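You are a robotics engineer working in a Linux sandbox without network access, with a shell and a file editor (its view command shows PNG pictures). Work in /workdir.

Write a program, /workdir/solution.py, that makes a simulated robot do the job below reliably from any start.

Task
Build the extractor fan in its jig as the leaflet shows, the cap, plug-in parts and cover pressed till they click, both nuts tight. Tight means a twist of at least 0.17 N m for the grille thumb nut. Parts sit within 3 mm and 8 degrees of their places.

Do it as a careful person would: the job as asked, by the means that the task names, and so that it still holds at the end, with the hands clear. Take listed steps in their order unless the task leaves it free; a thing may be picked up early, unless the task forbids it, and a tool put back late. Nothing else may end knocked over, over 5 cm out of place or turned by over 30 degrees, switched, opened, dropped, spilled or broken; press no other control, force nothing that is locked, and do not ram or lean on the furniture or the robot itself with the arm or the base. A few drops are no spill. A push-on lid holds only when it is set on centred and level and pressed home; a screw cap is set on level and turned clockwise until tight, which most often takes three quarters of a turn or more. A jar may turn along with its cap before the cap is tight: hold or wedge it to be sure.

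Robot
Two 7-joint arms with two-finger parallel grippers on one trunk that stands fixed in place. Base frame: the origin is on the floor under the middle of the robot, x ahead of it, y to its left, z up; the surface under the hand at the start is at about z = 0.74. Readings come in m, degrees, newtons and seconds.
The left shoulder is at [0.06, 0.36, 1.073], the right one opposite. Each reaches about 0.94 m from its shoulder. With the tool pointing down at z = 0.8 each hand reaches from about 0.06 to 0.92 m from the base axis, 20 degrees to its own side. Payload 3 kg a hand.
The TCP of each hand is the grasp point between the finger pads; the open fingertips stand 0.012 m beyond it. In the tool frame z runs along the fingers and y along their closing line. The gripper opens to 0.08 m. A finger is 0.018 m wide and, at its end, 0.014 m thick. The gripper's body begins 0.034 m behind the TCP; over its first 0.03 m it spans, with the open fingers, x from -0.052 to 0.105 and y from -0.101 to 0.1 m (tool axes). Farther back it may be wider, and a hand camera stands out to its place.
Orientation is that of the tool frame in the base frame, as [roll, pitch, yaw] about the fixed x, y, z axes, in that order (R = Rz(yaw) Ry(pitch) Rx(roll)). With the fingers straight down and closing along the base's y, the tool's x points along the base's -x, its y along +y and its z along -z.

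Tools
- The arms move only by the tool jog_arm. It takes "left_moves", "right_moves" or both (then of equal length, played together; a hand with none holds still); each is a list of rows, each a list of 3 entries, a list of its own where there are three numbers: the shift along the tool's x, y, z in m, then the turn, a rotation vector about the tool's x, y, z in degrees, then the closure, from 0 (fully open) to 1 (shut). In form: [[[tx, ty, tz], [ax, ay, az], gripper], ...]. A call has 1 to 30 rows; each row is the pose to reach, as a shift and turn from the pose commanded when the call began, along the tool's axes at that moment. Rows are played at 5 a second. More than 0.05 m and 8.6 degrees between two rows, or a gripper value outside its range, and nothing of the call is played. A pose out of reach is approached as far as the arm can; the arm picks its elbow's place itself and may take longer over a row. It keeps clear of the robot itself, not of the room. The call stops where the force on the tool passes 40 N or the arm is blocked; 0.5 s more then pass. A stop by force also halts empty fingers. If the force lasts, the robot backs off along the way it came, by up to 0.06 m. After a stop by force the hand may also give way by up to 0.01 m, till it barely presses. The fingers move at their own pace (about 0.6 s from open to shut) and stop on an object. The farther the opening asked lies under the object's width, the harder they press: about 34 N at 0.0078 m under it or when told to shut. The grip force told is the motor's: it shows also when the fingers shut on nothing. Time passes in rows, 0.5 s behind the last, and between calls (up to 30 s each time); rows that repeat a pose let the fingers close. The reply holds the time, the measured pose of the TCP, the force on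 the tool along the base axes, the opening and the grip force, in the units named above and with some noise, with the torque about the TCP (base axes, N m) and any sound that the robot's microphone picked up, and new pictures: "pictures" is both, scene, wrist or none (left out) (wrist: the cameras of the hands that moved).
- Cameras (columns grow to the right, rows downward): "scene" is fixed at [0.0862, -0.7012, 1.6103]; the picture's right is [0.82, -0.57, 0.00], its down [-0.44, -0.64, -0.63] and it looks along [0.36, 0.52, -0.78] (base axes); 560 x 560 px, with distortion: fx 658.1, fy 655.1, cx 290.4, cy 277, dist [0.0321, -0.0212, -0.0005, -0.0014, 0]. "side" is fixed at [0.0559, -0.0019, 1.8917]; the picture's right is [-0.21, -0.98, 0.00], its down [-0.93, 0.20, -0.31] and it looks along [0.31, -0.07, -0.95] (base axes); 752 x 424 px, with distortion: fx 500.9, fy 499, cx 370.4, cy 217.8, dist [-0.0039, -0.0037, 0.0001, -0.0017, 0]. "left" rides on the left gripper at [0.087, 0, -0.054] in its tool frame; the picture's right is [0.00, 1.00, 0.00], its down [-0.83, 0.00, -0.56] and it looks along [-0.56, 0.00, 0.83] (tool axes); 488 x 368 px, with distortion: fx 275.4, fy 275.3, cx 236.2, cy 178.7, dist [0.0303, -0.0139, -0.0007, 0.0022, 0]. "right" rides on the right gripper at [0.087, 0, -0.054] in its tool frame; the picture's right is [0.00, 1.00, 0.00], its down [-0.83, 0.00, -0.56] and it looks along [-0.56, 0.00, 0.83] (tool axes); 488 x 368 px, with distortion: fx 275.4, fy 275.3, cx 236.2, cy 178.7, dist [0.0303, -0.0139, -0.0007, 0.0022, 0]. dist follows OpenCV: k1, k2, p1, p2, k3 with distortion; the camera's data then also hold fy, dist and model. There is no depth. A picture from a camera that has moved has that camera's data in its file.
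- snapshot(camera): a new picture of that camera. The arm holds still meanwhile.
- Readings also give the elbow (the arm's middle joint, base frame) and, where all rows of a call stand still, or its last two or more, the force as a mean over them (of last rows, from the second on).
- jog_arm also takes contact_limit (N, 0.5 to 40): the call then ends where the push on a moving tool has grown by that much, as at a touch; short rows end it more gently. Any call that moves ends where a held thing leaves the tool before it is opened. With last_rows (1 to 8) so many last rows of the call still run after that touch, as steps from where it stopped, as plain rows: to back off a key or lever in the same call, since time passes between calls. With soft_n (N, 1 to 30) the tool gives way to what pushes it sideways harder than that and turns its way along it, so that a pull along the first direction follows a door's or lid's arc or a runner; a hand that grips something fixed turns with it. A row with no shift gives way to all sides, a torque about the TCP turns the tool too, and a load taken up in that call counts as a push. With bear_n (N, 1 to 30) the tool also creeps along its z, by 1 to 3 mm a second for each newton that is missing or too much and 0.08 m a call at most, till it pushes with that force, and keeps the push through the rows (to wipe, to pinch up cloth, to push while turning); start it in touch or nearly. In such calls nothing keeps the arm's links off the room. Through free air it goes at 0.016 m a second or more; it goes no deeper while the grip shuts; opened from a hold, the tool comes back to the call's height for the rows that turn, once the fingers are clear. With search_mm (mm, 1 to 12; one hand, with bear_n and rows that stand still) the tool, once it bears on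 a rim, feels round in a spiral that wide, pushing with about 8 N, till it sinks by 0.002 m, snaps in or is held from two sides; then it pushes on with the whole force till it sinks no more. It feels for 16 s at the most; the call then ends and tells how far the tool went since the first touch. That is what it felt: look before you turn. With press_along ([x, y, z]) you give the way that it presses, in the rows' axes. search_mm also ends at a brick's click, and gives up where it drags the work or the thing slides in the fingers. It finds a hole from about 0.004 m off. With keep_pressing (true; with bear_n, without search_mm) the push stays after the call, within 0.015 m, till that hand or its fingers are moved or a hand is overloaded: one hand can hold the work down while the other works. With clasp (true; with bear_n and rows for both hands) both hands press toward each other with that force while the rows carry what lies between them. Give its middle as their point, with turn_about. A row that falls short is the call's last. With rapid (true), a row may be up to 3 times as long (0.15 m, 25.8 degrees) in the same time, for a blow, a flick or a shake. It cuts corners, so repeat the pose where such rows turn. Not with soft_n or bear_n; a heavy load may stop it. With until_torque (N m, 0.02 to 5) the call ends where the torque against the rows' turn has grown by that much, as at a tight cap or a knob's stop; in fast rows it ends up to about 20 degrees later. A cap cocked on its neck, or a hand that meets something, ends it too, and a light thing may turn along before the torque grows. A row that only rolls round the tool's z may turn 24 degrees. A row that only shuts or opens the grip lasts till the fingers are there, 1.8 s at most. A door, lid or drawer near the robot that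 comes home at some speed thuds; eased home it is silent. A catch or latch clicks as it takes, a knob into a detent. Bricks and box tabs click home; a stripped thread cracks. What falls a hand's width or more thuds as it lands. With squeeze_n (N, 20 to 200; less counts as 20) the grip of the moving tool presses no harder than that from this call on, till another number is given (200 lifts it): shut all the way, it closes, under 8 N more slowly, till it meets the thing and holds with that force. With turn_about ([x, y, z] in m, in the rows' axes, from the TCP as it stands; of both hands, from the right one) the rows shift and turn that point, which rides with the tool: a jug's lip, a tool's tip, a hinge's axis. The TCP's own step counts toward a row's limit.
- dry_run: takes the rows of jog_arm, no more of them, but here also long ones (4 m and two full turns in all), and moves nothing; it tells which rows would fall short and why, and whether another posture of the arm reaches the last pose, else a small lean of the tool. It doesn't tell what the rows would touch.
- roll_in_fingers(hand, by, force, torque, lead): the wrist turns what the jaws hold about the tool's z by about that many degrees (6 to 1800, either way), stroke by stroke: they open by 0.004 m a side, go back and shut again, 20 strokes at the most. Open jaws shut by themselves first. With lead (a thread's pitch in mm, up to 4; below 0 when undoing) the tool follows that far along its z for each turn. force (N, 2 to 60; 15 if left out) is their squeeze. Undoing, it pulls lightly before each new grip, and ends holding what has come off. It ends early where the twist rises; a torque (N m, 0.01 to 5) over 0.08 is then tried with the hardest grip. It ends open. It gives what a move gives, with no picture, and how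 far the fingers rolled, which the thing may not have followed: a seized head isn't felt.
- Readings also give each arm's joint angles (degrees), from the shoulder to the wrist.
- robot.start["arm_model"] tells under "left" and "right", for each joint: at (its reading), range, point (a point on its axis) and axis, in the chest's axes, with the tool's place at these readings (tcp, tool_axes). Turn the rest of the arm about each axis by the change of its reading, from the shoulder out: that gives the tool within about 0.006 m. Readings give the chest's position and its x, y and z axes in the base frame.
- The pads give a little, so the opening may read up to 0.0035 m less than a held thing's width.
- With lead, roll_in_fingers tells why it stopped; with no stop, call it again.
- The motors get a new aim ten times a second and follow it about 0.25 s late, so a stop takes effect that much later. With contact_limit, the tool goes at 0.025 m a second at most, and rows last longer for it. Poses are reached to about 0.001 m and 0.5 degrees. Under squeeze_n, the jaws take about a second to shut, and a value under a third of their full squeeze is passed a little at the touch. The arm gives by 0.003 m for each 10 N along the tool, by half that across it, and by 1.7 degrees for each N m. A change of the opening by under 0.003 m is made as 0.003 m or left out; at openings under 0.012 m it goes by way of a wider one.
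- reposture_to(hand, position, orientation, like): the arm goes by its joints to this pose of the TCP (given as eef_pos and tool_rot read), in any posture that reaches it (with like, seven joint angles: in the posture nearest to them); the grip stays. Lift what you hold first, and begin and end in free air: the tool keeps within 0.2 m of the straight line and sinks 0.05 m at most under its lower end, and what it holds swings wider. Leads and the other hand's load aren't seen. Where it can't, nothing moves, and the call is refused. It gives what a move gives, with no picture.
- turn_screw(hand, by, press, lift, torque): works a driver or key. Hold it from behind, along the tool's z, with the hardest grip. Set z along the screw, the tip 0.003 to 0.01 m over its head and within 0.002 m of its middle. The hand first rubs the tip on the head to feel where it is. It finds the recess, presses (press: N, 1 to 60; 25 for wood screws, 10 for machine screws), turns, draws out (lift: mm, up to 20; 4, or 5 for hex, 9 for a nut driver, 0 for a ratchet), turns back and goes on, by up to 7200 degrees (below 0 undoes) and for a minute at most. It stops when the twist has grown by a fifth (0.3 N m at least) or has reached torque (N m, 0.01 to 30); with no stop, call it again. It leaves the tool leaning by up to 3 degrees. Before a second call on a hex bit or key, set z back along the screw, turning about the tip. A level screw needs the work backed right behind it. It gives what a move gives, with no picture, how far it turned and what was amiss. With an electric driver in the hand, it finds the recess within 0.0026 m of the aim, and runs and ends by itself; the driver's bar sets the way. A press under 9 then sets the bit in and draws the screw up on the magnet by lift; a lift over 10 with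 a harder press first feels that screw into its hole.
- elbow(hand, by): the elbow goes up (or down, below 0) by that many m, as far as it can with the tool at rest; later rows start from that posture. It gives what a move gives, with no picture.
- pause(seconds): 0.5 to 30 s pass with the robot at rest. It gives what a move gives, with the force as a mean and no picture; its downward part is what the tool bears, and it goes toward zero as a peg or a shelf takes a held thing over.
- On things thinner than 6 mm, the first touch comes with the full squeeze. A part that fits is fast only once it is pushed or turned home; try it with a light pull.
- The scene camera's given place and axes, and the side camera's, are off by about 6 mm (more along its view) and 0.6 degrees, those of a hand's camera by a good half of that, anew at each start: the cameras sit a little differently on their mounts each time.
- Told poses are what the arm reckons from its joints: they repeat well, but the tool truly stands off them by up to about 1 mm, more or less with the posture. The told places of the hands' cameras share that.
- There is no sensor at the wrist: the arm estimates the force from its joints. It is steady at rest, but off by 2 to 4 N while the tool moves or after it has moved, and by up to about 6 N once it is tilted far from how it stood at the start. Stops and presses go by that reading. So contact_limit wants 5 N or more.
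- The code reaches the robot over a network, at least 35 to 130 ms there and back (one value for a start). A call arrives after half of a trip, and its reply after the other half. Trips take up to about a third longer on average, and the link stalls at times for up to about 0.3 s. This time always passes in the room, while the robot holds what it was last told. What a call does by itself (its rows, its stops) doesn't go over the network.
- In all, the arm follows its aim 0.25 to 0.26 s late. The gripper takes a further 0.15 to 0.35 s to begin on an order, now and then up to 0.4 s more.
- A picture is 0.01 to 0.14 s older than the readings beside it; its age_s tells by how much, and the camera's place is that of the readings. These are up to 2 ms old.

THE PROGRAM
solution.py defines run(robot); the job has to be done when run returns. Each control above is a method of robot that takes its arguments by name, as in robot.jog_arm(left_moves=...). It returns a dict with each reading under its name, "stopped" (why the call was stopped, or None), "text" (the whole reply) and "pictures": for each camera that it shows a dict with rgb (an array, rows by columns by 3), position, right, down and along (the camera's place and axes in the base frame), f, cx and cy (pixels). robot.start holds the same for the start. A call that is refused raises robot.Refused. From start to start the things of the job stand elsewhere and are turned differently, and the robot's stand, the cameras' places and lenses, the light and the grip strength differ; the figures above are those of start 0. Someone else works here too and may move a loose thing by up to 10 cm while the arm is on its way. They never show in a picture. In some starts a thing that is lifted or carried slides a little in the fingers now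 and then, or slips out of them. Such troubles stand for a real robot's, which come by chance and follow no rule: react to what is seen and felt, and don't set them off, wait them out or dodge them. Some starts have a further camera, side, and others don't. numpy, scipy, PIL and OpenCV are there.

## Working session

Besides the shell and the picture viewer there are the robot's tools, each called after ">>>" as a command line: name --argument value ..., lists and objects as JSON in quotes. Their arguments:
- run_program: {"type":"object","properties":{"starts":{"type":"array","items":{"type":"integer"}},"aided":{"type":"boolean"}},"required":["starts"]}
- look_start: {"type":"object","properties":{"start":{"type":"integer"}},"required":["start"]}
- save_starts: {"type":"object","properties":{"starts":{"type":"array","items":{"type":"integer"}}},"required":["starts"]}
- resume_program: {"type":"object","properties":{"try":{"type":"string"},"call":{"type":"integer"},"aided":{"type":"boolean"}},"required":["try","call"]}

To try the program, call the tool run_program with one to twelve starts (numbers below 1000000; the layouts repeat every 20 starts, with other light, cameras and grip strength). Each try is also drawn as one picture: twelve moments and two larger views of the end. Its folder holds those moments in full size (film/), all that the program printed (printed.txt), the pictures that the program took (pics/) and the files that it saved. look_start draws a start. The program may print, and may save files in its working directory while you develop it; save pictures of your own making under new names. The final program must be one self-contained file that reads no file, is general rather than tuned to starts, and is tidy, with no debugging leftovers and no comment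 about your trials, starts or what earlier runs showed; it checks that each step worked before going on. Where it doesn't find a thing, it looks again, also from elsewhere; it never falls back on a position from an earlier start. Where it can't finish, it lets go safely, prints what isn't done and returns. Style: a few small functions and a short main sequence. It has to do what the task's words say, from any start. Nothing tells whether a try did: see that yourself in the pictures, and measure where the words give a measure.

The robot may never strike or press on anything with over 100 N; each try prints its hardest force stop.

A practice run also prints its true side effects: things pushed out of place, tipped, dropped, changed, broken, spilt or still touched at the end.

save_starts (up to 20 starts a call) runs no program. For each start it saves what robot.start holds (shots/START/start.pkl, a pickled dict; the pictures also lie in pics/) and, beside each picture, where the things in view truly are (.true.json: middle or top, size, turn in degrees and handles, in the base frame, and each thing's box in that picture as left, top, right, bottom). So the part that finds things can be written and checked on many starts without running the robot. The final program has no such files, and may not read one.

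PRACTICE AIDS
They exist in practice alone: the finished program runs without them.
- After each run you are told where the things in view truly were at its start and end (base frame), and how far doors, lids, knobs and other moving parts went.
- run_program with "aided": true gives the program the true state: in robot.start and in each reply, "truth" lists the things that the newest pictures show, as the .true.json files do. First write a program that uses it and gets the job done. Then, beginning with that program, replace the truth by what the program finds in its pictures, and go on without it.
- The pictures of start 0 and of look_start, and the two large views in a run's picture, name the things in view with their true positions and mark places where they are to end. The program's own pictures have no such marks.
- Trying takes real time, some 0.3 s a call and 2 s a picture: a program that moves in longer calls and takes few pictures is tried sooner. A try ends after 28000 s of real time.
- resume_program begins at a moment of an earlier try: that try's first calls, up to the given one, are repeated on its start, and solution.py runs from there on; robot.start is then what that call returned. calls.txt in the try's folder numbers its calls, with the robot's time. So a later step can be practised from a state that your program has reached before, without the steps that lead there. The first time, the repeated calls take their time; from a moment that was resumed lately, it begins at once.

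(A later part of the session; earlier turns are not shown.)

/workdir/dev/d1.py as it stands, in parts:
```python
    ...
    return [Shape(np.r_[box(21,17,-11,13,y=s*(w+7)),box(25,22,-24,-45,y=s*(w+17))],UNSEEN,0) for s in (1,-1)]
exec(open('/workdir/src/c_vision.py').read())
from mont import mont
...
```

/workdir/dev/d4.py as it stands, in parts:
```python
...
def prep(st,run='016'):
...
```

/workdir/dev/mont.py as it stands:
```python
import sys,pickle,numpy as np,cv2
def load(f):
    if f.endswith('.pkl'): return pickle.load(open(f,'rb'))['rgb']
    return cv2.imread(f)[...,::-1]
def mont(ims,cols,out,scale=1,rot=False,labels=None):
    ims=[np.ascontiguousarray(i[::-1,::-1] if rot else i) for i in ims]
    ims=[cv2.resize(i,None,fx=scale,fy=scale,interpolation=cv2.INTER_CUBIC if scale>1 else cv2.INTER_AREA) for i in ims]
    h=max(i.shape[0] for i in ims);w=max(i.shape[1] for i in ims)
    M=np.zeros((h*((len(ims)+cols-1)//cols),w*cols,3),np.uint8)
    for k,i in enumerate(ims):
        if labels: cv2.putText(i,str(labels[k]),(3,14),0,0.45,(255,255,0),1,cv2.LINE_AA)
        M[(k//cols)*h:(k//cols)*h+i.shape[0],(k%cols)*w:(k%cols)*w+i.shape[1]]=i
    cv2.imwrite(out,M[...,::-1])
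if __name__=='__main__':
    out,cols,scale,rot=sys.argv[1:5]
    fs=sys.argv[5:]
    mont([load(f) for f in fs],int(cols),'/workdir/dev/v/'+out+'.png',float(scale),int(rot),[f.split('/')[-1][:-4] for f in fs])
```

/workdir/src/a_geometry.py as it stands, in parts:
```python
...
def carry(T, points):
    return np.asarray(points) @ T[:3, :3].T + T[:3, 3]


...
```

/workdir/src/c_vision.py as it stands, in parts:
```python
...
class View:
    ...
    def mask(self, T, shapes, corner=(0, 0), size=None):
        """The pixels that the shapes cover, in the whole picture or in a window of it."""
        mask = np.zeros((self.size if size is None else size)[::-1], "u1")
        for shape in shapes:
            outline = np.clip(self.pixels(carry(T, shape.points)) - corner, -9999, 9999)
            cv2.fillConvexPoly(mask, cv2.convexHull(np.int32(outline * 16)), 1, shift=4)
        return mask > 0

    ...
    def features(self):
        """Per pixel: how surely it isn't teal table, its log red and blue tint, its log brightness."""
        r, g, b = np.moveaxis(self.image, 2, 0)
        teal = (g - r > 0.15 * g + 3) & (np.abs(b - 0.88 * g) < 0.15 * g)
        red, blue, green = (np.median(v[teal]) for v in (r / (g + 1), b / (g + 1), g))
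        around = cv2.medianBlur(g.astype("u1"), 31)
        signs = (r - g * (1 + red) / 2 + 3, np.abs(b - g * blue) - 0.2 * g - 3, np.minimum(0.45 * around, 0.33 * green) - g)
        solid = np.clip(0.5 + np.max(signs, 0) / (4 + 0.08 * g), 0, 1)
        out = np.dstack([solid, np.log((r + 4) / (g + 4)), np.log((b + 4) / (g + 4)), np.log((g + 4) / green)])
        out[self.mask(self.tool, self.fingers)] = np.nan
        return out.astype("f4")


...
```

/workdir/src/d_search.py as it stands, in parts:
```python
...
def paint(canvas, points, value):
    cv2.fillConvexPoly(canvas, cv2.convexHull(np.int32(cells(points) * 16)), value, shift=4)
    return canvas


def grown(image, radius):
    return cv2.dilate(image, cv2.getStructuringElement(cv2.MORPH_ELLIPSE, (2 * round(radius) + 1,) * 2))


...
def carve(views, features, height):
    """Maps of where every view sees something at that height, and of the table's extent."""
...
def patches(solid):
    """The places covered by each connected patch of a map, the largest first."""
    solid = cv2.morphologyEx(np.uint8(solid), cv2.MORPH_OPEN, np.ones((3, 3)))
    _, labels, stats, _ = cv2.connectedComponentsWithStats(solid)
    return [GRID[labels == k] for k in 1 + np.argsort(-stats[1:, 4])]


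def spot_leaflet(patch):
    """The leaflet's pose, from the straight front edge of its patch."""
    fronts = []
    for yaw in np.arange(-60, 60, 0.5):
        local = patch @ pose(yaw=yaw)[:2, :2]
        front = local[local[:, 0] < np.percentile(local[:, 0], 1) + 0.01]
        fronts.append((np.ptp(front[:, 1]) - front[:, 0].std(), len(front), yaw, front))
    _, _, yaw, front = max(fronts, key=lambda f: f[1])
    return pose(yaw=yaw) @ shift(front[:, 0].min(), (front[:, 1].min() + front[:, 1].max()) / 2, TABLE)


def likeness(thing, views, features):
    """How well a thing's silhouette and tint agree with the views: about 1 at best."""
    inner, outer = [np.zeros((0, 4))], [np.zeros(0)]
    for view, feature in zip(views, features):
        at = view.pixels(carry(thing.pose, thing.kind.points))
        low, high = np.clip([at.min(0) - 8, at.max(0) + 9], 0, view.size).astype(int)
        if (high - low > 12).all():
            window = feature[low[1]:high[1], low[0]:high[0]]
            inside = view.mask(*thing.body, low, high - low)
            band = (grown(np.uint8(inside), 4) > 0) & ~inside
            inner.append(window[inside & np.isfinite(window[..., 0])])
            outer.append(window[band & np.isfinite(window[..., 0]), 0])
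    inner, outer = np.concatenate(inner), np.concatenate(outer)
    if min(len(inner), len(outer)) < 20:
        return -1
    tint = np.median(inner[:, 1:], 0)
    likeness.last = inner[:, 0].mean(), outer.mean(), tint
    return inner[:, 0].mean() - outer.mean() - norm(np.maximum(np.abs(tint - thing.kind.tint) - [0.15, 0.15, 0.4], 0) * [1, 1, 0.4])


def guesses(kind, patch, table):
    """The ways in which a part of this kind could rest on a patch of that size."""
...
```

View /workdir/start0/pics/000_scene.png

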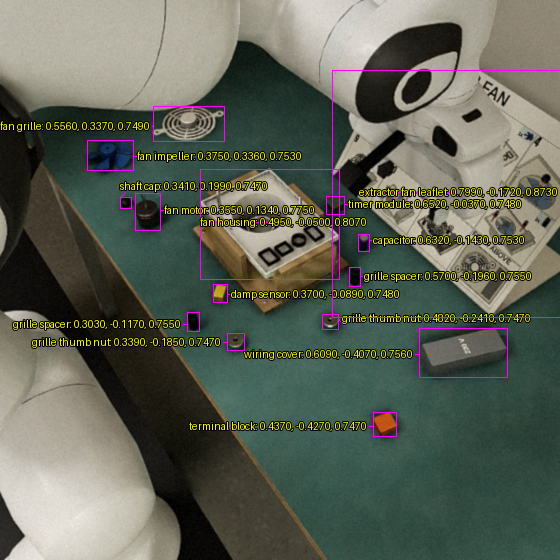

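```bash
cd /workdir/dev && python mont.py a 4 0.8 1 ../runs/016_start22/S_*.pkl && ls ../runs ../runs/016_start22 | head -80; python - <<'E'
import pickle
p=pickle.load(open('/workdir/runs/016_start22/S_left_0.pkl','rb'))
for t in p['truth']: print(t)
print([k for k in p])
E
```

```text
../runs:
002_start9
003_start0
004_start0
005_start0
006_start0
006_start6
006_start8
007_start0
008_start0
009_start0
010_start0
011_start0
012_start0
013_start0
014_start0
015_start21
015_start24
016_start0
016_start21
016_start22
016_start23
016_start24
016_start25
016_start26
016_start27
016_start28
016_start29

../runs/016_start22:
C_left_0.pkl
C_left_1.pkl
C_left_2.pkl
C_left_3.pkl
C_left_4.pkl
C_left_5.pkl
C_right_0.pkl
C_right_1.pkl
C_right_2.pkl
C_right_3.pkl
C_right_4.pkl
C_right_5.pkl
S_left_0.pkl
S_left_1.pkl
S_left_2.pkl
S_left_3.pkl
S_left_4.pkl
S_right_0.pkl
S_right_1.pkl
S_right_2.pkl
S_right_3.pkl
S_right_4.pkl
calls.txt
film
film.png
log.txt
pics
printed.txt
solution.py
{'name': 'fan motor', 'centre': [0.339, 0.156, 0.775], 'size': [0.041, 0.041, 0.07], 'yaw': -42.0, 'tilt': 0, 'foot_top_z': [0.74, 0.81]}
{'name': 'fan impeller', 'centre': [0.355, 0.336, 0.753], 'size': [0.089, 0.089, 0.025], 'yaw': -21.0, 'tilt': 0, 'foot_top_z': [0.74, 0.765]}
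{'name': 'capacitor', 'centre': [0.452, -0.122, 0.753], 'size': [0.018, 0.018, 0.027], 'yaw': 130.0, 'tilt': 0, 'foot_top_z': [0.74, 0.767]}
{'name': 'grille spacer', 'centre': [0.378, -0.091, 0.755], 'size': [0.015, 0.015, 0.03], 'yaw': -44.0, 'tilt': 0, 'foot_top_z': [0.74, 0.77]}
{'name': 'grille spacer', 'centre': [0.447, -0.33, 0.755], 'size': [0.015, 0.015, 0.03], 'yaw': -22.0, 'tilt': 0, 'foot_top_z': [0.74, 0.77]}
{'name': 'fan grille', 'centre': [0.501, 0.284, 0.749], 'size': [0.115, 0.115, 0.018], 'yaw': -175.0, 'tilt': 0, 'foot_top_z': [0.74, 0.758]}
{'name': 'shaft cap', 'centre': [0.682, -0.057, 0.747], 'size': [0.02, 0.02, 0.014], 'yaw': -164.0, 'tilt': 0, 'foot_top_z': [0.74, 0.754]}
{'name': 'timer module', 'centre': [0.299, -0.262, 0.748], 'size': [0.024, 0.016, 0.024], 'yaw': 79.0, 'tilt': 90, 'foot_top_z': [0.74, 0.756]}
{'name': 'damp sensor', 'centre': [0.409, -0.166, 0.748], 'size': [0.016, 0.016, 0.024], 'yaw': 107.0, 'tilt': 90, 'foot_top_z': [0.74, 0.756]}
{'name': 'terminal block', 'centre': [0.353, 0.056, 0.747], 'size': [0.026, 0.014, 0.024], 'yaw': -30.0, 'tilt': 90, 'foot_top_z': [0.74, 0.754]}
{'name': 'wiring cover', 'centre': [0.615, -0.157, 0.756], 'size': [0.04, 0.12, 0.032], 'yaw': -10.0, 'tilt': 0, 'foot_top_z': [0.74, 0.772]}
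{'name': 'grille thumb nut', 'centre': [0.527, -0.113, 0.747], 'size': [0.024, 0.024, 0.014], 'yaw': -5.0, 'tilt': 0, 'foot_top_z': [0.74, 0.754]}
{'name': 'grille thumb nut', 'centre': [0.327, -0.176, 0.747], 'size': [0.024, 0.024, 0.014], 'yaw': 168.0, 'tilt': 0, 'foot_top_z': [0.74, 0.754]}
{'name': 'fan housing', 'centre': [0.495, 0.05, 0.807], 'size': [0.2, 0.144, 0.111], 'yaw': -90.0, 'tilt': 0, 'foot_top_z': [0.752, 0.863]}
['position', 'right', 'down', 'along', 'f', 'cx', 'cy', 'fy', 'dist', 'model', 'age_s', 'rgb', 'tcp', 'R', 'width', 'side', 'truth']
```

View /workdir/dev/v/a.png

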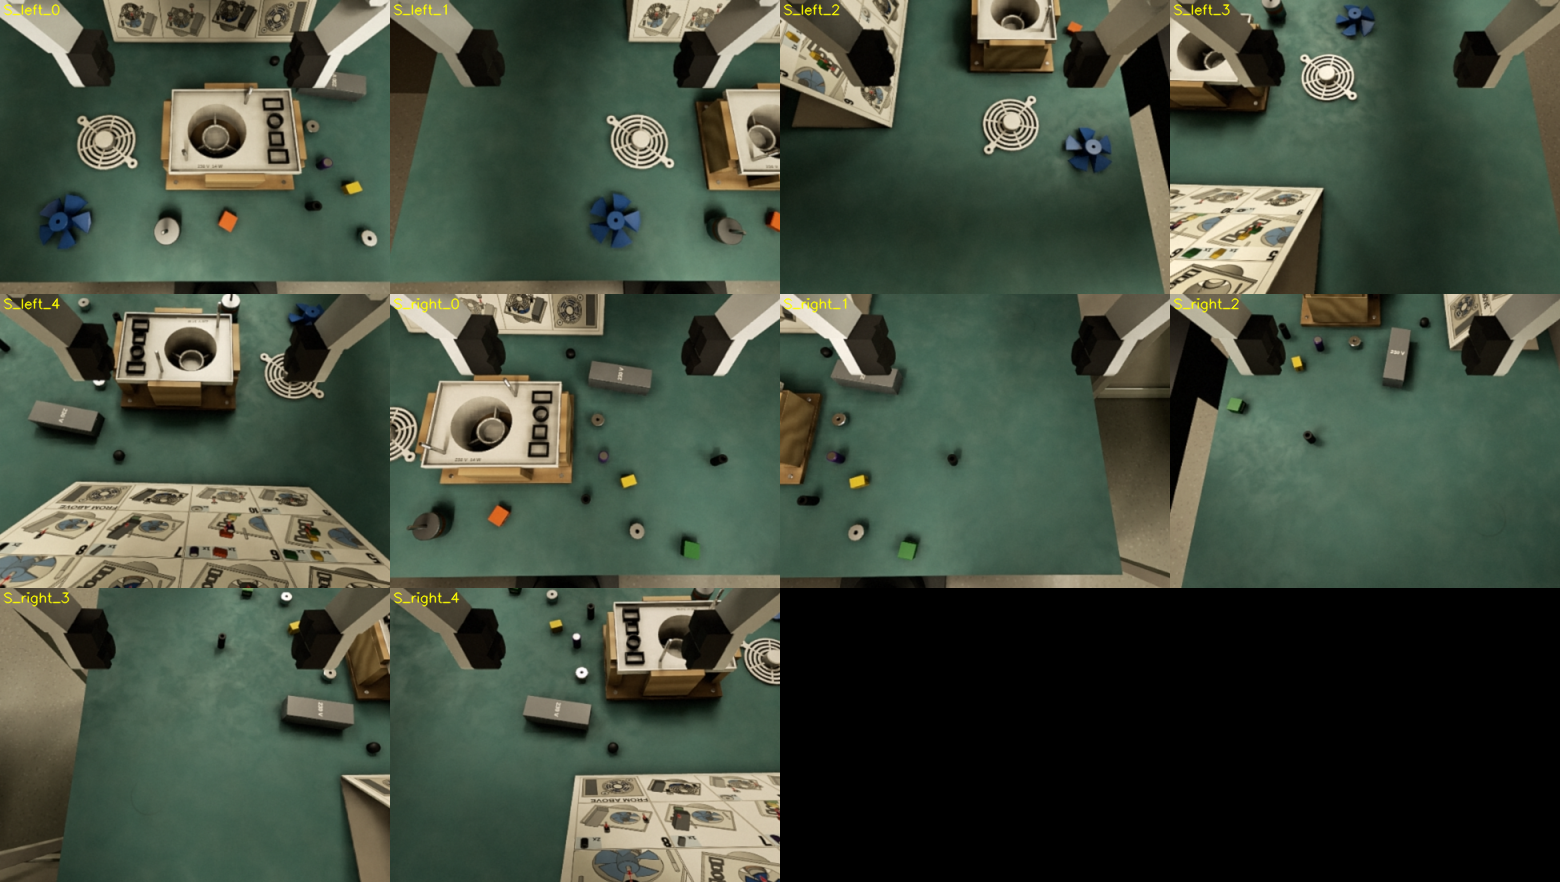

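```bash
cd /workdir && cat dev/e7.py dev/e8.py dev/e10.py; grep -h ">>" runs/0{07,08,09,10,11,12,13,14}_start0/log.txt | cut -c1-260 | sed 's/^ *>> [0-9.]* //' | sort | uniq -c | sort -rn | head -30
```

```text
def run(robot):
    a = Arm(robot, 'right'); L = Arm(robot, 'left')
    mv(L, [0.40, 0.5, 1.1])
    H = np.array([0.495, -0.05]); D = H + [0, 0.025]
    c = np.array([0.437, -0.427]); t = np.array([np.cos(np.radians(78)), np.sin(np.radians(78))])
    R = tool(78 - 180, -30); p = np.r_[c + t * 0.009, 0.74 + 0.0165]
    mv(a, p + [0, 0, 0.1], R); mv(a, p - R[:, 2] * 0.04, R, w=0.05, hold=1); tell(a, 'term', pic='term_pre')
    mv(a, p, R, step=0.01, fine=1, hold=1); note(a, 'tilt at')
    a.grip = 1; still(a, 3); note(a, 'tilt grip'); tell(a, 'term', pic='term_tilt')
    mv(a, p + [0, 0, 0.08], R)
    R = tool(0, 52); p = np.array([0.40, -0.40, 0.74 + 0.021])
    mv(a, p + [0, 0, 0.08], tool(0, 0)); mv(a, p + [0, 0, 0.08], R); mv(a, p + [0, 0, 0.008], R, hold=1, fine=1); note(a, 'over'); tell(a, 'term', pic='term_over'); log(a.r['right_joint angles'])
    mv(a, p - [0, 0, 0.003], R, contact_limit=5, step=0.002); note(a, 'touch'); tell(a, 'term')
    a.grip = 1 - 0.045 / 0.08; still(a, 3); note(a, 'open'); tell(a, 'term', pic='term_up')
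    mv(a, a.p - R[:, 2] * 0.03 + [0, 0, 0.02], R, step=0.015); mv(a, a.p + [0, 0, 0.08], R); mv(a, [0.4, -0.4, 0.87], DOWN, hold=1)
    r = robot.snapshot(camera='right'); T = {t['name']: t for t in r['truth']}['terminal block']; log(T)
    pick(a, T['centre'][:2], 0.764, 0, 0.045, 'terminal')
    hover(a, H + [0.0451, -0.069], 0.848, 0, 'terminal')
    probe(a, 16, 0.0015, 'term')
    release(a, 0.04, 'terminal')
    pick(a, (0.632, -0.143), 0.766, 130, 0.035, 'capacitor')
    hover(a, H + [0.0141, -0.069], 0.853, 0, 'capacitor')
    probe(a, 18, 0.0015, 'capa')
    release(a, 0.035, 'capacitor')
    pick(a, (0.609, -0.407), 0.766, 69 + 90, 0.06, 'cover')
    hover(a, H + [0, -0.069], 0.872, 0, 'cover')
    probe(a, 10, 0.003, 'cover', 4); probe(a, 12, 0.0015, 'cover')
    release(a, 0.055, 'cover')
def run(robot):
    a = Arm(robot, 'right'); L = Arm(robot, 'left')
    H = np.array([0.495, -0.05]); D = H + [0, 0.025]; S = [D + [0.049, -0.049], D - [0.049, -0.049]]
    for xy, yaw, s in (((0.303, -0.117), 0, S[0]), ((0.57, -0.196), 100, S[1])):
        pick(a, xy, 0.774, yaw, 0.03, 'spacer')
        hover(a, s, 0.903, 90, 'spacer')
        mv(a, [*s, 0.84], contact_limit=6, step=0.005); note(a, 'sp down')
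        release(a, 0.023, 'spacer')
    mv(a, [0.4, -0.4, 1.0])
    pick(L, (0.556, 0.337), 0.759, 36, 0.045, 'fan grille')
    hover(L, D, 0.888, 0, 'fan grille')
    mv(L, [*D, 0.85], contact_limit=6, step=0.005); note(L, 'gr down')
    release(L, 0.045, 'fan grille')
    mv(L, [0.4, 0.4, 1.0])
    pick(a, (0.482, -0.241), 0.755, 90, 0.04, 'nut')
    hover(a, S[0], 0.883, 90, 'nut')
    probe(a, 12, 0.0015, 'nut', 6); tell(a, 'nut')
    for k in range(3):
        a.r = robot.roll_in_fingers(hand='right', by=720, force=15, torque=0.25, lead=1.0); note(a, 'roll'); tell(a, 'nut', pic='nut_%d' % k)
    log(list(a.r))
def run(robot):
    a = Arm(robot, 'right'); L = Arm(robot, 'left')
    H = np.array([0.495, -0.05]); D = H + [0, 0.025]; S = [D + [0.049, -0.049], D - [0.049, -0.049]]
    for k in range(7):
        a.r = robot.roll_in_fingers(hand='right', by=360, force=15, torque=0.25, lead=1.0); note(a, 'roll'); tell(a, 'nut', 'grille', 'housing', pic='nut_%d' % k)
        if a.r['stopped']: break
    log(a.r['text'])
    mv(a, [*a.p[:2], 0.95]); mv(a, [*a.p[:2], 0.95], tool(90))
    pick(a, (0.339, -0.185), 0.755, 90, 0.04, 'nut')
    hover(a, S[1], 0.883, 90, 'nut')
    mv(a, [*S[1], 0.86], contact_limit=6, step=0.005); note(a, 'nut down'); tell(a, 'nut')
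    for k in range(3):
        a.r = robot.roll_in_fingers(hand='right', by=1800, force=15, torque=0.25, lead=1.0); note(a, 'roll'); tell(a, 'nut', 'grille', 'housing', pic='nutb_%d' % k)
        if a.r['stopped']: break
    log(a.r['text'])
    mv(a, [*a.p[:2], 0.95]);
     48 stops so far: 1, the hardest at 40 N
      7 stops so far: 2, the hardest at 49 N
      3 heard: snap
      1 stops so far: 2, the hardest at 49 N | stopped in row 5 (right hand): the force on the tool passed its limit at 49 N (the readings are from after the stop); the commanded pose is now the measured one
      1 stops so far: 1, the hardest at 40 N | stopped in row 5 (right hand): the force on the tool passed its limit at 40 N (the readings are from after the stop); the commanded pose is now the measured one
```

```bash
cd /workdir && python - <<'E'
import pickle,glob,numpy as np
for s in range(20):
    d=pickle.load(open(f'shots/{s}/start.pkl','rb'))
    print(s,d['left_eef_pos'],d['right_eef_pos'],d['left_tool_rot'],d['chest position'],[round(x,3) for x in d['arm_model']['left']['joints'][0]['point']] if 'joints' in d['arm_model']['left'] else '')
print([k for k in d]); print(d['arm_model']['left'])
E
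cat runs/013_start0/log.txt | cut -c1-330 | head -30
```

```text
0 [0.5813, 0.1316, 1.1207] [0.522, -0.3214, 1.081] [-180.0, 0.0, -180.0] [0.0003, 0.0, 1.073] 
1 [0.615, 0.1302, 1.1374] [0.4954, -0.3072, 1.0956] [180.0, 0.0, -180.0] [0.0, -0.0, 1.0731] 
2 [0.4992, 0.2169, 1.0636] [0.5274, -0.2294, 1.0865] [180.0, 0.0, -180.0] [0.0, -0.0001, 1.0731] 
3 [0.4685, 0.2456, 1.0405] [0.6418, -0.256, 1.0862] [-179.9, 0.0, -180.0] [-0.0, -0.0001, 1.073] 
4 [0.553, 0.2733, 1.1305] [0.6608, -0.2107, 1.1022] [180.0, 0.1, 179.8] [-0.0001, -0.0, 1.0729] 
5 [0.6378, 0.1757, 1.0436] [0.5251, -0.2349, 1.0505] [-180.0, 0.0, -180.0] [-0.0001, 0.0, 1.0727] 
6 [0.5918, 0.3183, 1.136] [0.586, -0.2726, 1.0867] [180.0, 0.0, -180.0] [0.0001, 0.0002, 1.073] 
7 [0.635, 0.1791, 1.0791] [0.5887, -0.2743, 1.0784] [180.0, 0.0, -180.0] [-0.0001, -0.0, 1.0731] 
8 [0.4736, 0.2216, 1.1126] [0.4896, -0.2054, 1.0868] [-180.0, 0.0, -180.0] [0.0001, 0.0001, 1.073] 
9 [0.5073, 0.1576, 1.1202] [0.5529, -0.3062, 1.048] [-180.0, 0.0, 179.8] [0.0001, -0.0002, 1.0729] 
10 [0.6748, 0.1138, 1.108] [0.584, -0.3353, 1.0333] [-180.0, 0.0, 180.0] [-0.0, 0.0002, 1.073] 
11 [0.6299, 0.2186, 1.0608] [0.5667, -0.2993, 1.1298] [-180.0, 0.0, 180.0] [0.0001, -0.0002, 1.073] 
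12 [0.4063, 0.0558, 1.0953] [0.4663, -0.377, 1.121] [179.9, 0.0, 179.9] [0.0002, 0.0, 1.0731] 
13 [0.5549, 0.1626, 1.0908] [0.5066, -0.3109, 1.071] [-180.0, 0.0, 179.9] [0.0002, 0.0, 1.073] 
14 [0.6006, 0.229, 1.1381] [0.5475, -0.2641, 1.083] [179.9, 0.0, 179.8] [0.0, 0.0, 1.0731] 
15 [0.6068, 0.1168, 1.1181] [0.3902, -0.3852, 1.0474] [180.0, 0.0, 179.9] [-0.0, -0.0001, 1.0731] 
16 [0.5141, 0.1201, 1.0929] [0.4568, -0.2512, 1.0855] [180.0, 0.0, 180.0] [-0.0001, -0.0, 1.0731] 
17 [0.4079, 0.0394, 1.0783] [0.5283, -0.4385, 1.0491] [-180.0, 0.0, 179.9] [0.0, -0.0, 1.0729] 
18 [0.6084, 0.2891, 1.076] [0.5402, -0.1406, 1.0328] [180.0, 0.0, 180.0] [-0.0, -0.0001, 1.0731] 
19 [0.6211, 0.2561, 1.0877] [0.5277, -0.2586, 1.1075] [180.0, 0.1, 179.9] [-0.0, 0.0001, 1.0729] 
['stopped', 'text', 'clock', 'left_eef_pos', 'left_tool_rot', 'left_ft_force', 'left_torque', 'left_width', 'left_finger_force', 'left_joint angles', 'left_elbow', 'right_eef_pos', 'right_tool_rot', 'right_ft_force', 'right_torque', 'right_width', 'right_finger_force', 'right_joint angles', 'right_elbow', 'chest position', 'chest axes', 'pictures', 'arm_model']
{'at': [7.06, 3.2, 3.47, 112.07, -0.25, 64.64, 10.58], 'range': [[-164.0, 164.0], [-99.0, 99.0], [-164.0, 164.0], [6.0, 174.0], [-164.0, 164.0], [-33.0, 179.0], [-209.0, 119.0]], 'point': [[0.06, 0.36, 0.0], [0.06, 0.36, 0.0], [0.0775, 0.3578, 0.3155], [0.1585, 0.3428, 0.3109], [0.5345, 0.2726, 0.2216], [0.5345, 0.2726, 0.2216], [0.6212, 0.2564, 0.1147]], 'axis': [[0.0, 0.0, -1.0], [0.1228, 0.9924, 0.0], [-0.0555, 0.0069, -0.9984], [0.1826, 0.9832, -0.0034], [-0.8888, 0.1666, 0.4269], [0.1844, 0.9828, 0.0005], [-0.0017, -0.0002, 1.0]], 'slides': [False, False, False, False, False, False, False], 'tcp': [0.6213, 0.2564, 0.0147], 'tool_axes': [[-1.0, 0.0009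, -0.0017], [0.0009, 1.0, 0.0002], [0.0017, 0.0002, -1.0]]}
 400.9 roll           [543.6 -73.4 864.1] [179.3, 0.0, 89.3] w38.0 g 0.1 F [-1.0, 0.9, -0.2] T [-0.01, 0.06, -0.04] fingers rolled: 360.0 | strokes: 3
      TRUTH grille spacer [0.543, -0.074, 0.828] 87.0 0 [0.813, 0.843]
      TRUTH grille spacer [0.446, 0.025, 0.828] 45.0 0 [0.813, 0.843]
      TRUTH fan grille [0.495, -0.025, 0.852] -90.0 0 [0.843, 0.861]
      TRUTH grille thumb nut [0.544, -0.074, 0.856] -91.0 0 [0.849, 0.863]
      TRUTH grille thumb nut [0.339, -0.185, 0.747] 18.0 0 [0.74, 0.754]
      TRUTH fan housing [0.495, -0.05, 0.807] -90.0 0 [0.752, 0.863]
 430.1 roll           [543.7 -74.  863.2] [179.6, 0.2, 89.2] w38.0 g 0.0 F [-2.1, 1.6, -0.6] T [-0.25, -0.03, -0.08] fingers rolled: 360.0 | strokes: 3
      TRUTH grille spacer [0.543, -0.074, 0.828] 87.0 0 [0.813, 0.843]
      TRUTH grille spacer [0.446, 0.025, 0.828] 45.0 0 [0.813, 0.843]
      TRUTH fan grille [0.495, -0.025, 0.852] -90.0 0 [0.843, 0.861]
      TRUTH grille thumb nut [0.544, -0.074, 0.855] -90.0 0 [0.848, 0.862]
      TRUTH grille thumb nut [0.339, -0.185, 0.747] 18.0 0 [0.74, 0.754]
      TRUTH fan housing [0.495, -0.05, 0.807] -91.0 0 [0.752, 0.863]
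 451.2 roll           [543.9 -73.7 863.4] [-179.6, 0.1, -105.1] w38.0 g 0.0 F [-1.6, 0.5, 0.2] T [0.0, -0.13, -0.24] fingers rolled: 2.0 | strokes: 2 | stopped: the twist at the wrist rose to the torque asked for
      TRUTH grille spacer [0.543, -0.074, 0.828] 88.0 0 [0.813, 0.843]
      TRUTH grille spacer [0.445, 0.024, 0.828] 45.0 0 [0.813, 0.843]
      TRUTH fan grille [0.494, -0.025, 0.852] -90.0 0 [0.843, 0.861]
      TRUTH grille thumb nut [0.544, -0.074, 0.855] -105.0 0 [0.848, 0.862]
      TRUTH grille thumb nut [0.339, -0.185, 0.747] 18.0 0 [0.74, 0.754]
      TRUTH fan housing [0.495, -0.05, 0.807] -90.0 0 [0.752, 0.863]
clock: 451.2
left_eef_pos: [0.4021, 0.4004, 0.9994]
left_tool_rot: [179.8, -0.1, -179.7]
left_ft_force: [-1.2, -0.2, 0.0]
left_mean force: [-1.21, -0.14, 0.01]
left_torque: [0.16, -0.19, -0.28]
left_width: 0.0446
left_finger_force: 0.1
left_joint angles: [3.5, -31.6, -10.6, 160.4, -7.4, 51.1, -0.7]
```

```bash
cd /workdir/dev && cat > d5.py <<'E'
from d4 import *
for st in (22,23):
    V,T,H,e=prep(st); F=[v.features() for v in V]
    solid,table=carve(V,F,TABLE+.009)
    jig=np.zeros(solid.shape,'u1')
    for s in JIG: paint(jig,carry(H,s.points),1)
    P=patches(solid&(grown(jig,3)==0)); L=spot_leaflet(P[0])
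    for v,f in zip(V,F): f[v.mask(H,JIG+HOUSING)|v.mask(L,LEAFLET)]=np.nan
    for p in P[1:]:
        t=min(T,key=lambda t:norm(p.mean(0)-t['centre'][:2]))
        out=[]
        for k in KINDS:
            g=list(guesses(k,p,TABLE))
            if g:
                b=max(g,key=lambda th:likeness(th,V,F)); s=likeness(b,V,F); out.append((round(s,2),k.name,b.upright,np.round(likeness.last[:2],2).tolist(),np.round(likeness.last[2].astype(float),2).tolist()))
        print(st,t['name'],len(p),'%.0f'%(norm(p.mean(0)-t['centre'][:2])*1e3),*['%.2f %s %d %s %s |'%o for o in sorted(out,reverse=True)[:2]])
E
python d5.py
```

```text
22 fan grille 2651 1 0.69 grille 1 [1.0, 0.3] [0.05, -0.15, 0.62] | 0.32 wiring cover 1 [0.85, 0.51] [0.05, -0.17, 0.5] |
22 wiring cover 1688 4 0.53 wiring cover 1 [0.93, 0.4] [0.05, -0.15, 0.16] | 0.32 grille 1 [0.62, 0.25] [-0.07, -0.18, -0.03] |
22 fan impeller 1172 2 0.55 impeller 1 [0.8, 0.15] [-0.45, 0.33, -0.35] | 0.28 grille 1 [0.54, 0.04] [-0.34, 0.01, -0.15] |
22 fan motor 356 6 0.49 motor 1 [0.89, 0.4] [0.04, -0.2, -0.24] | 0.19 wiring cover 1 [0.38, 0.07] [-0.27, -0.18, 0.18] |
22 terminal block 284 1 0.51 motor 1 [0.57, 0.03] [-0.14, -0.27, 0.1] | 0.36 terminal block 0 [0.99, 0.47] [0.69, -0.91, 0.1] |
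22 damp sensor 165 1 0.69 damp sensor 0 [0.98, 0.29] [0.15, -1.15, 0.56] | 0.38 terminal block 0 [0.85, 0.09] [0.13, -0.97, 0.13] |
22 fan housing 145 101 0.09 spacer 0 [0.7, 0.39] [-0.31, -0.39, -1.84] | 0.04 shaft cap 0 [0.74, 0.48] [-0.3, -0.38, -1.89] |
22 grille thumb nut 133 1 0.74 thumb nut 1 [0.91, 0.17] [0.03, -0.25, -0.11] | 0.29 timer module 0 [0.71, 0.04] [-0.04, -0.23, -0.15] |
22 grille thumb nut 85 3 0.58 thumb nut 1 [0.8, 0.22] [0.02, -0.16, 0.39] | 0.19 capacitor 0 [0.77, 0.21] [0.01, -0.16, 0.38] |
22 capacitor 83 1 0.64 spacer 1 [0.95, 0.18] [0.1, -0.0, -0.58] | 0.61 capacitor 1 [0.91, 0.14] [0.09, -0.01, -0.61] |
22 timer module 77 9 0.49 timer module 1 [0.66, 0.17] [-0.44, -0.54, -0.19] | 0.02 thumb nut 0 [0.8, 0.28] [-0.48, -0.62, -0.39] |
22 shaft cap 55 2 0.76 shaft cap 1 [0.82, 0.04] [-0.15, -0.27, -1.32] | 0.37 spacer 0 [0.55, 0.07] [-0.26, -0.22, -0.81] |
22 grille spacer 53 1 0.75 spacer 1 [0.84, 0.08] [-0.16, -0.24, -1.6] | 0.58 shaft cap 0 [0.85, 0.21] [-0.19, -0.24, -1.81] |
22 grille spacer 44 1 0.66 spacer 1 [0.78, 0.07] [-0.2, -0.23, -1.36] | 0.54 shaft cap 0 [0.78, 0.17] [-0.22, -0.23, -1.46] |
22 timer module 37 8 0.32 timer module 0 [0.59, 0.26] [-0.42, -0.55, 0.24] | -0.13 thumb nut 0 [0.65, 0.35] [-0.44, -0.56, 0.29] |
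22 fan housing 30 127 0.09 spacer 0 [0.64, 0.24] [-0.41, -0.43, -1.69] | 0.09 shaft cap 0 [0.71, 0.34] [-0.38, -0.41, -1.75] |
23 fan grille 2597 1 0.58 grille 1 [0.94, 0.37] [0.11, -0.15, 0.38] | 0.31 wiring cover 1 [0.85, 0.53] [0.11, -0.16, 0.27] |
23 wiring cover 1523 3 0.70 wiring cover 1 [0.96, 0.26] [0.07, -0.08, 0.17] | 0.26 grille 1 [0.57, 0.26] [-0.05, -0.1, -0.02] |
23 fan impeller 1281 5 0.66 impeller 1 [0.85, 0.16] [-0.52, 0.48, -0.83] | 0.16 grille 1 [0.55, 0.02] [-0.38, 0.09, -0.62] |
23 fan motor 449 2 0.53 motor 1 [0.97, 0.44] [0.08, -0.1, -0.02] | 0.36 wiring cover 1 [0.53, 0.08] [-0.24, -0.11, 0.05] |
23 terminal block 277 1 0.53 motor 1 [0.62, 0.09] [0.03, -0.21, -0.12] | 0.50 terminal block 0 [1.0, 0.47] [0.79, -0.75, -0.07] |
23 damp sensor 176 0 0.67 damp sensor 0 [0.98, 0.32] [0.17, -1.03, 0.48] | 0.43 terminal block 0 [0.86, 0.11] [0.14, -0.83, 0.1] |
23 timer module 173 1 0.76 timer module 0 [0.89, 0.1] [-0.67, -0.76, -0.04] | 0.17 motor 1 [0.39, 0.03] [-0.34, -0.16, -0.04] |
23 grille thumb nut 121 1 0.69 thumb nut 1 [0.9, 0.21] [0.07, -0.14, 0.02] | 0.34 capacitor 0 [0.85, 0.21] [0.05, -0.14, -0.05] |
23 grille thumb nut 111 0 0.61 thumb nut 1 [0.86, 0.25] [0.05, -0.13, 0.43] | 0.27 capacitor 0 [0.82, 0.23] [0.04, -0.13, 0.32] |
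23 grille spacer 77 2 0.58 spacer 1 [0.88, 0.3] [-0.08, -0.12, -1.37] | 0.53 shaft cap 0 [0.89, 0.36] [-0.08, -0.12, -1.48] |
23 capacitor 67 0 0.68 capacitor 1 [0.93, 0.21] [0.1, 0.11, -0.65] | 0.56 spacer 1 [0.94, 0.26] [0.12, 0.11, -0.63] |
23 grille spacer 66 1 0.70 spacer 1 [0.93, 0.24] [-0.01, -0.11, -1.17] | 0.54 shaft cap 0 [0.89, 0.35] [0.0, -0.11, -1.23] |
23 shaft cap 56 2 0.70 shaft cap 1 [0.86, 0.15] [-0.06, -0.16, -1.4] | 0.42 spacer 0 [0.62, 0.12] [-0.23, -0.15, -0.94] |
23 extractor fan leaflet 20 135 -1.00 timer module 1 [0.66, 0.08] [-0.22, -0.15, -1.0] | -1.00 thumb nut 0 [0.66, 0.08] [-0.22, -0.15, -1.0] |
23 shaft cap 9 95
```

```bash
cd /workdir && python - <<'E'
import re
s=open('src/c_vision.py').read()
s=s.replace('''        signs = (r - g * (1 + red) / 2 + 3, np.abs(b - g * blue) - 0.2 * g - 3, np.minimum(0.45 * around, 0.33 * green) - g)
        solid = np.clip(0.5 + np.max(signs, 0) / (4 + 0.08 * g), 0, 1)
''','''        sign = np.max([r - g * (1 + red) / 2 + 3, np.abs(b - g * blue) - 0.14 * g - 3, np.minimum(0.45 * around, 0.33 * green) - g], 0)
        low, high = cv2.erode(sign, np.ones((5, 5))), cv2.dilate(sign, np.ones((5, 5)))
        sign -= (low < 0) * np.maximum(0.4 * high + 0.6 * low, 0)  # puts a blurred edge back in its place
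        solid = np.clip(0.5 + sign / (4 + 0.08 * g), 0, 1)
''')
open('src/c_vision.py','w').write(s)
s=open('src/d_search.py').read()
s=s.replace('''    if min(len(inner), len(outer)) < 20:
        return -1
    tint = np.median(inner[:, 1:], 0)
''','''    if min(inner[:, 0].sum(), len(outer)) < 20:
        return -1
    tint = np.median(inner[inner[:, 0] >= inner[:, 0].mean(), 1:], 0)
''')
s=s.replace('''        front = local[local[:, 0] < np.percentile(local[:, 0], 1) + 0.01]
        fronts.append((np.ptp(front[:, 1]) - front[:, 0].std(), len(front), yaw, front))
    _, _, yaw, front = max(fronts, key=lambda f: f[1])
''','''        fronts.append((yaw, local[local[:, 0] < np.percentile(local[:, 0], 1) + 0.01]))
    yaw, front = max(fronts, key=lambda f: len(f[1]))
''')
open('src/d_search.py','w').write(s)
E
cd dev && python d4.py 016 0 21 22 23 24 25 26 27 28 29
```

```text
0 8s [0. 1.] 0 q0.91 leaflet [-0.13  0.23] -0.5 17 13 ['impeller err 4 up 1 s 0.69', 'motor err 9 up 1 s 0.48']
21 7s [0. 1.] 0 q0.90 leaflet [-1.02 -0.25] 0.0 16 13 ['motor err 7 up 1 s 0.55', 'wiring cover err 6 up 1 s 0.37']
22 7s [0. 1.] 0 q0.90 leaflet [ 0.67 -0.77] -0.5 18 13 ['wiring cover err 4 up 1 s 0.59', 'motor err 8 up 1 s 0.49']
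23 7s [-2. -1.] 0 q0.90 leaflet [-0.91 -0.33] 0.5 15 13 ['impeller err 5 up 1 s 0.65']
24 7s [-2. -1.] 0 q0.90 leaflet [-0.99  0.45] 0.0 14 13 ['thumb nut err 4 up 0 s 0.61', 'motor err 6 up 1 s 0.57']
25 8s [0. 1.] 0 q0.91 leaflet [-0.1   1.26] 0.5 16 13 ['grille err 4 up 1 s 0.77', 'wiring cover err 4 up 1 s 0.64', 'motor err 5 up 1 s 0.51']
26 8s [0. 3.] 0 q0.90 leaflet [-1.63  1.39] 0.0 15 13 ['motor err 6 up 1 s 0.57', 'wiring cover err 7 up 1 s 0.52']
27 7s [-4. -3.] 0 q0.90 leaflet [-0.32  0.86] 0.5 15 13 ['thumb nut err 4 up 1 s 0.63', 'thumb nut err 1 up 0 s 0.66', 'shaft cap err 3 up 0 s 0.64', 'spacer err 5 up 1 s 0.27']
28 7s [0. 1.] 0 q0.90 leaflet [-0.76 -1.16] 0.0 17 13 ['thumb nut err 4 up 1 s 0.61', 'thumb nut err 4 up 1 s 0.51', 'wiring cover err 12 up 1 s 0.44', 'motor err 6 up 1 s 0.44']
29 7s [0. 1.] 0 q0.89 leaflet [-0.97 -0.2 ] 0.5 14 13 ['wiring cover err 5 up 1 s 0.61', 'motor err 4 up 1 s 0.53']
grille          10 [ 0.02 -0.17  0.42  0.94  0.06  0.75  0.23] [ 0.12 -0.06  0.66  0.97  0.2   0.9   3.52]
wiring cover    9 [-0.04 -0.14  0.14  0.91  0.1   0.37  1.23] [0.08 0.   0.32 0.95 0.57 0.83 7.47]
terminal block  10 [ 0.62 -0.92 -0.06  0.82  0.06  0.62  0.36] [ 0.82 -0.6   0.25  0.95  0.14  0.82  2.36]
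capacitor       10 [ 0.01  0.03 -0.83  0.74  0.02  0.58  0.46] [0.15 0.21 0.01 0.84 0.08 0.81 2.68]
impeller        10 [-0.64  0.4  -0.82  0.73  0.06  0.63  0.11] [-0.54  0.56 -0.15  0.81  0.14  0.7   5.1 ]
damp sensor     10 [ 0.1  -1.28  0.52  0.83  0.05  0.66  0.19] [ 0.18 -1.01  0.75  0.9   0.1   0.82  2.13]
thumb nut       20 [-0.02 -0.26 -0.07  0.69  0.05  0.51  0.41] [ 0.1  -0.04  0.75  0.83  0.18  0.73  4.39]
shaft cap       10 [-0.16 -0.3  -1.82  0.71  0.02  0.63  1.14] [ 0.08 -0.06 -1.48  0.79  0.11  0.72  3.22]
spacer          20 [-0.24 -0.26 -2.23  0.56  0.01  0.27  0.68] [ 0.05 -0.04 -1.65  0.83  0.25  0.65  5.  ]
timer module    10 [-0.88 -0.84 -0.18  0.76  0.05  0.53  0.18] [-0.51 -0.69  0.26  0.92  0.17  0.77  3.13]
motor           9 [-0.01 -0.19 -0.72  0.78  0.21  0.44  2.75] [ 0.08 -0.05  0.23  0.92  0.38  0.61  7.66]
```

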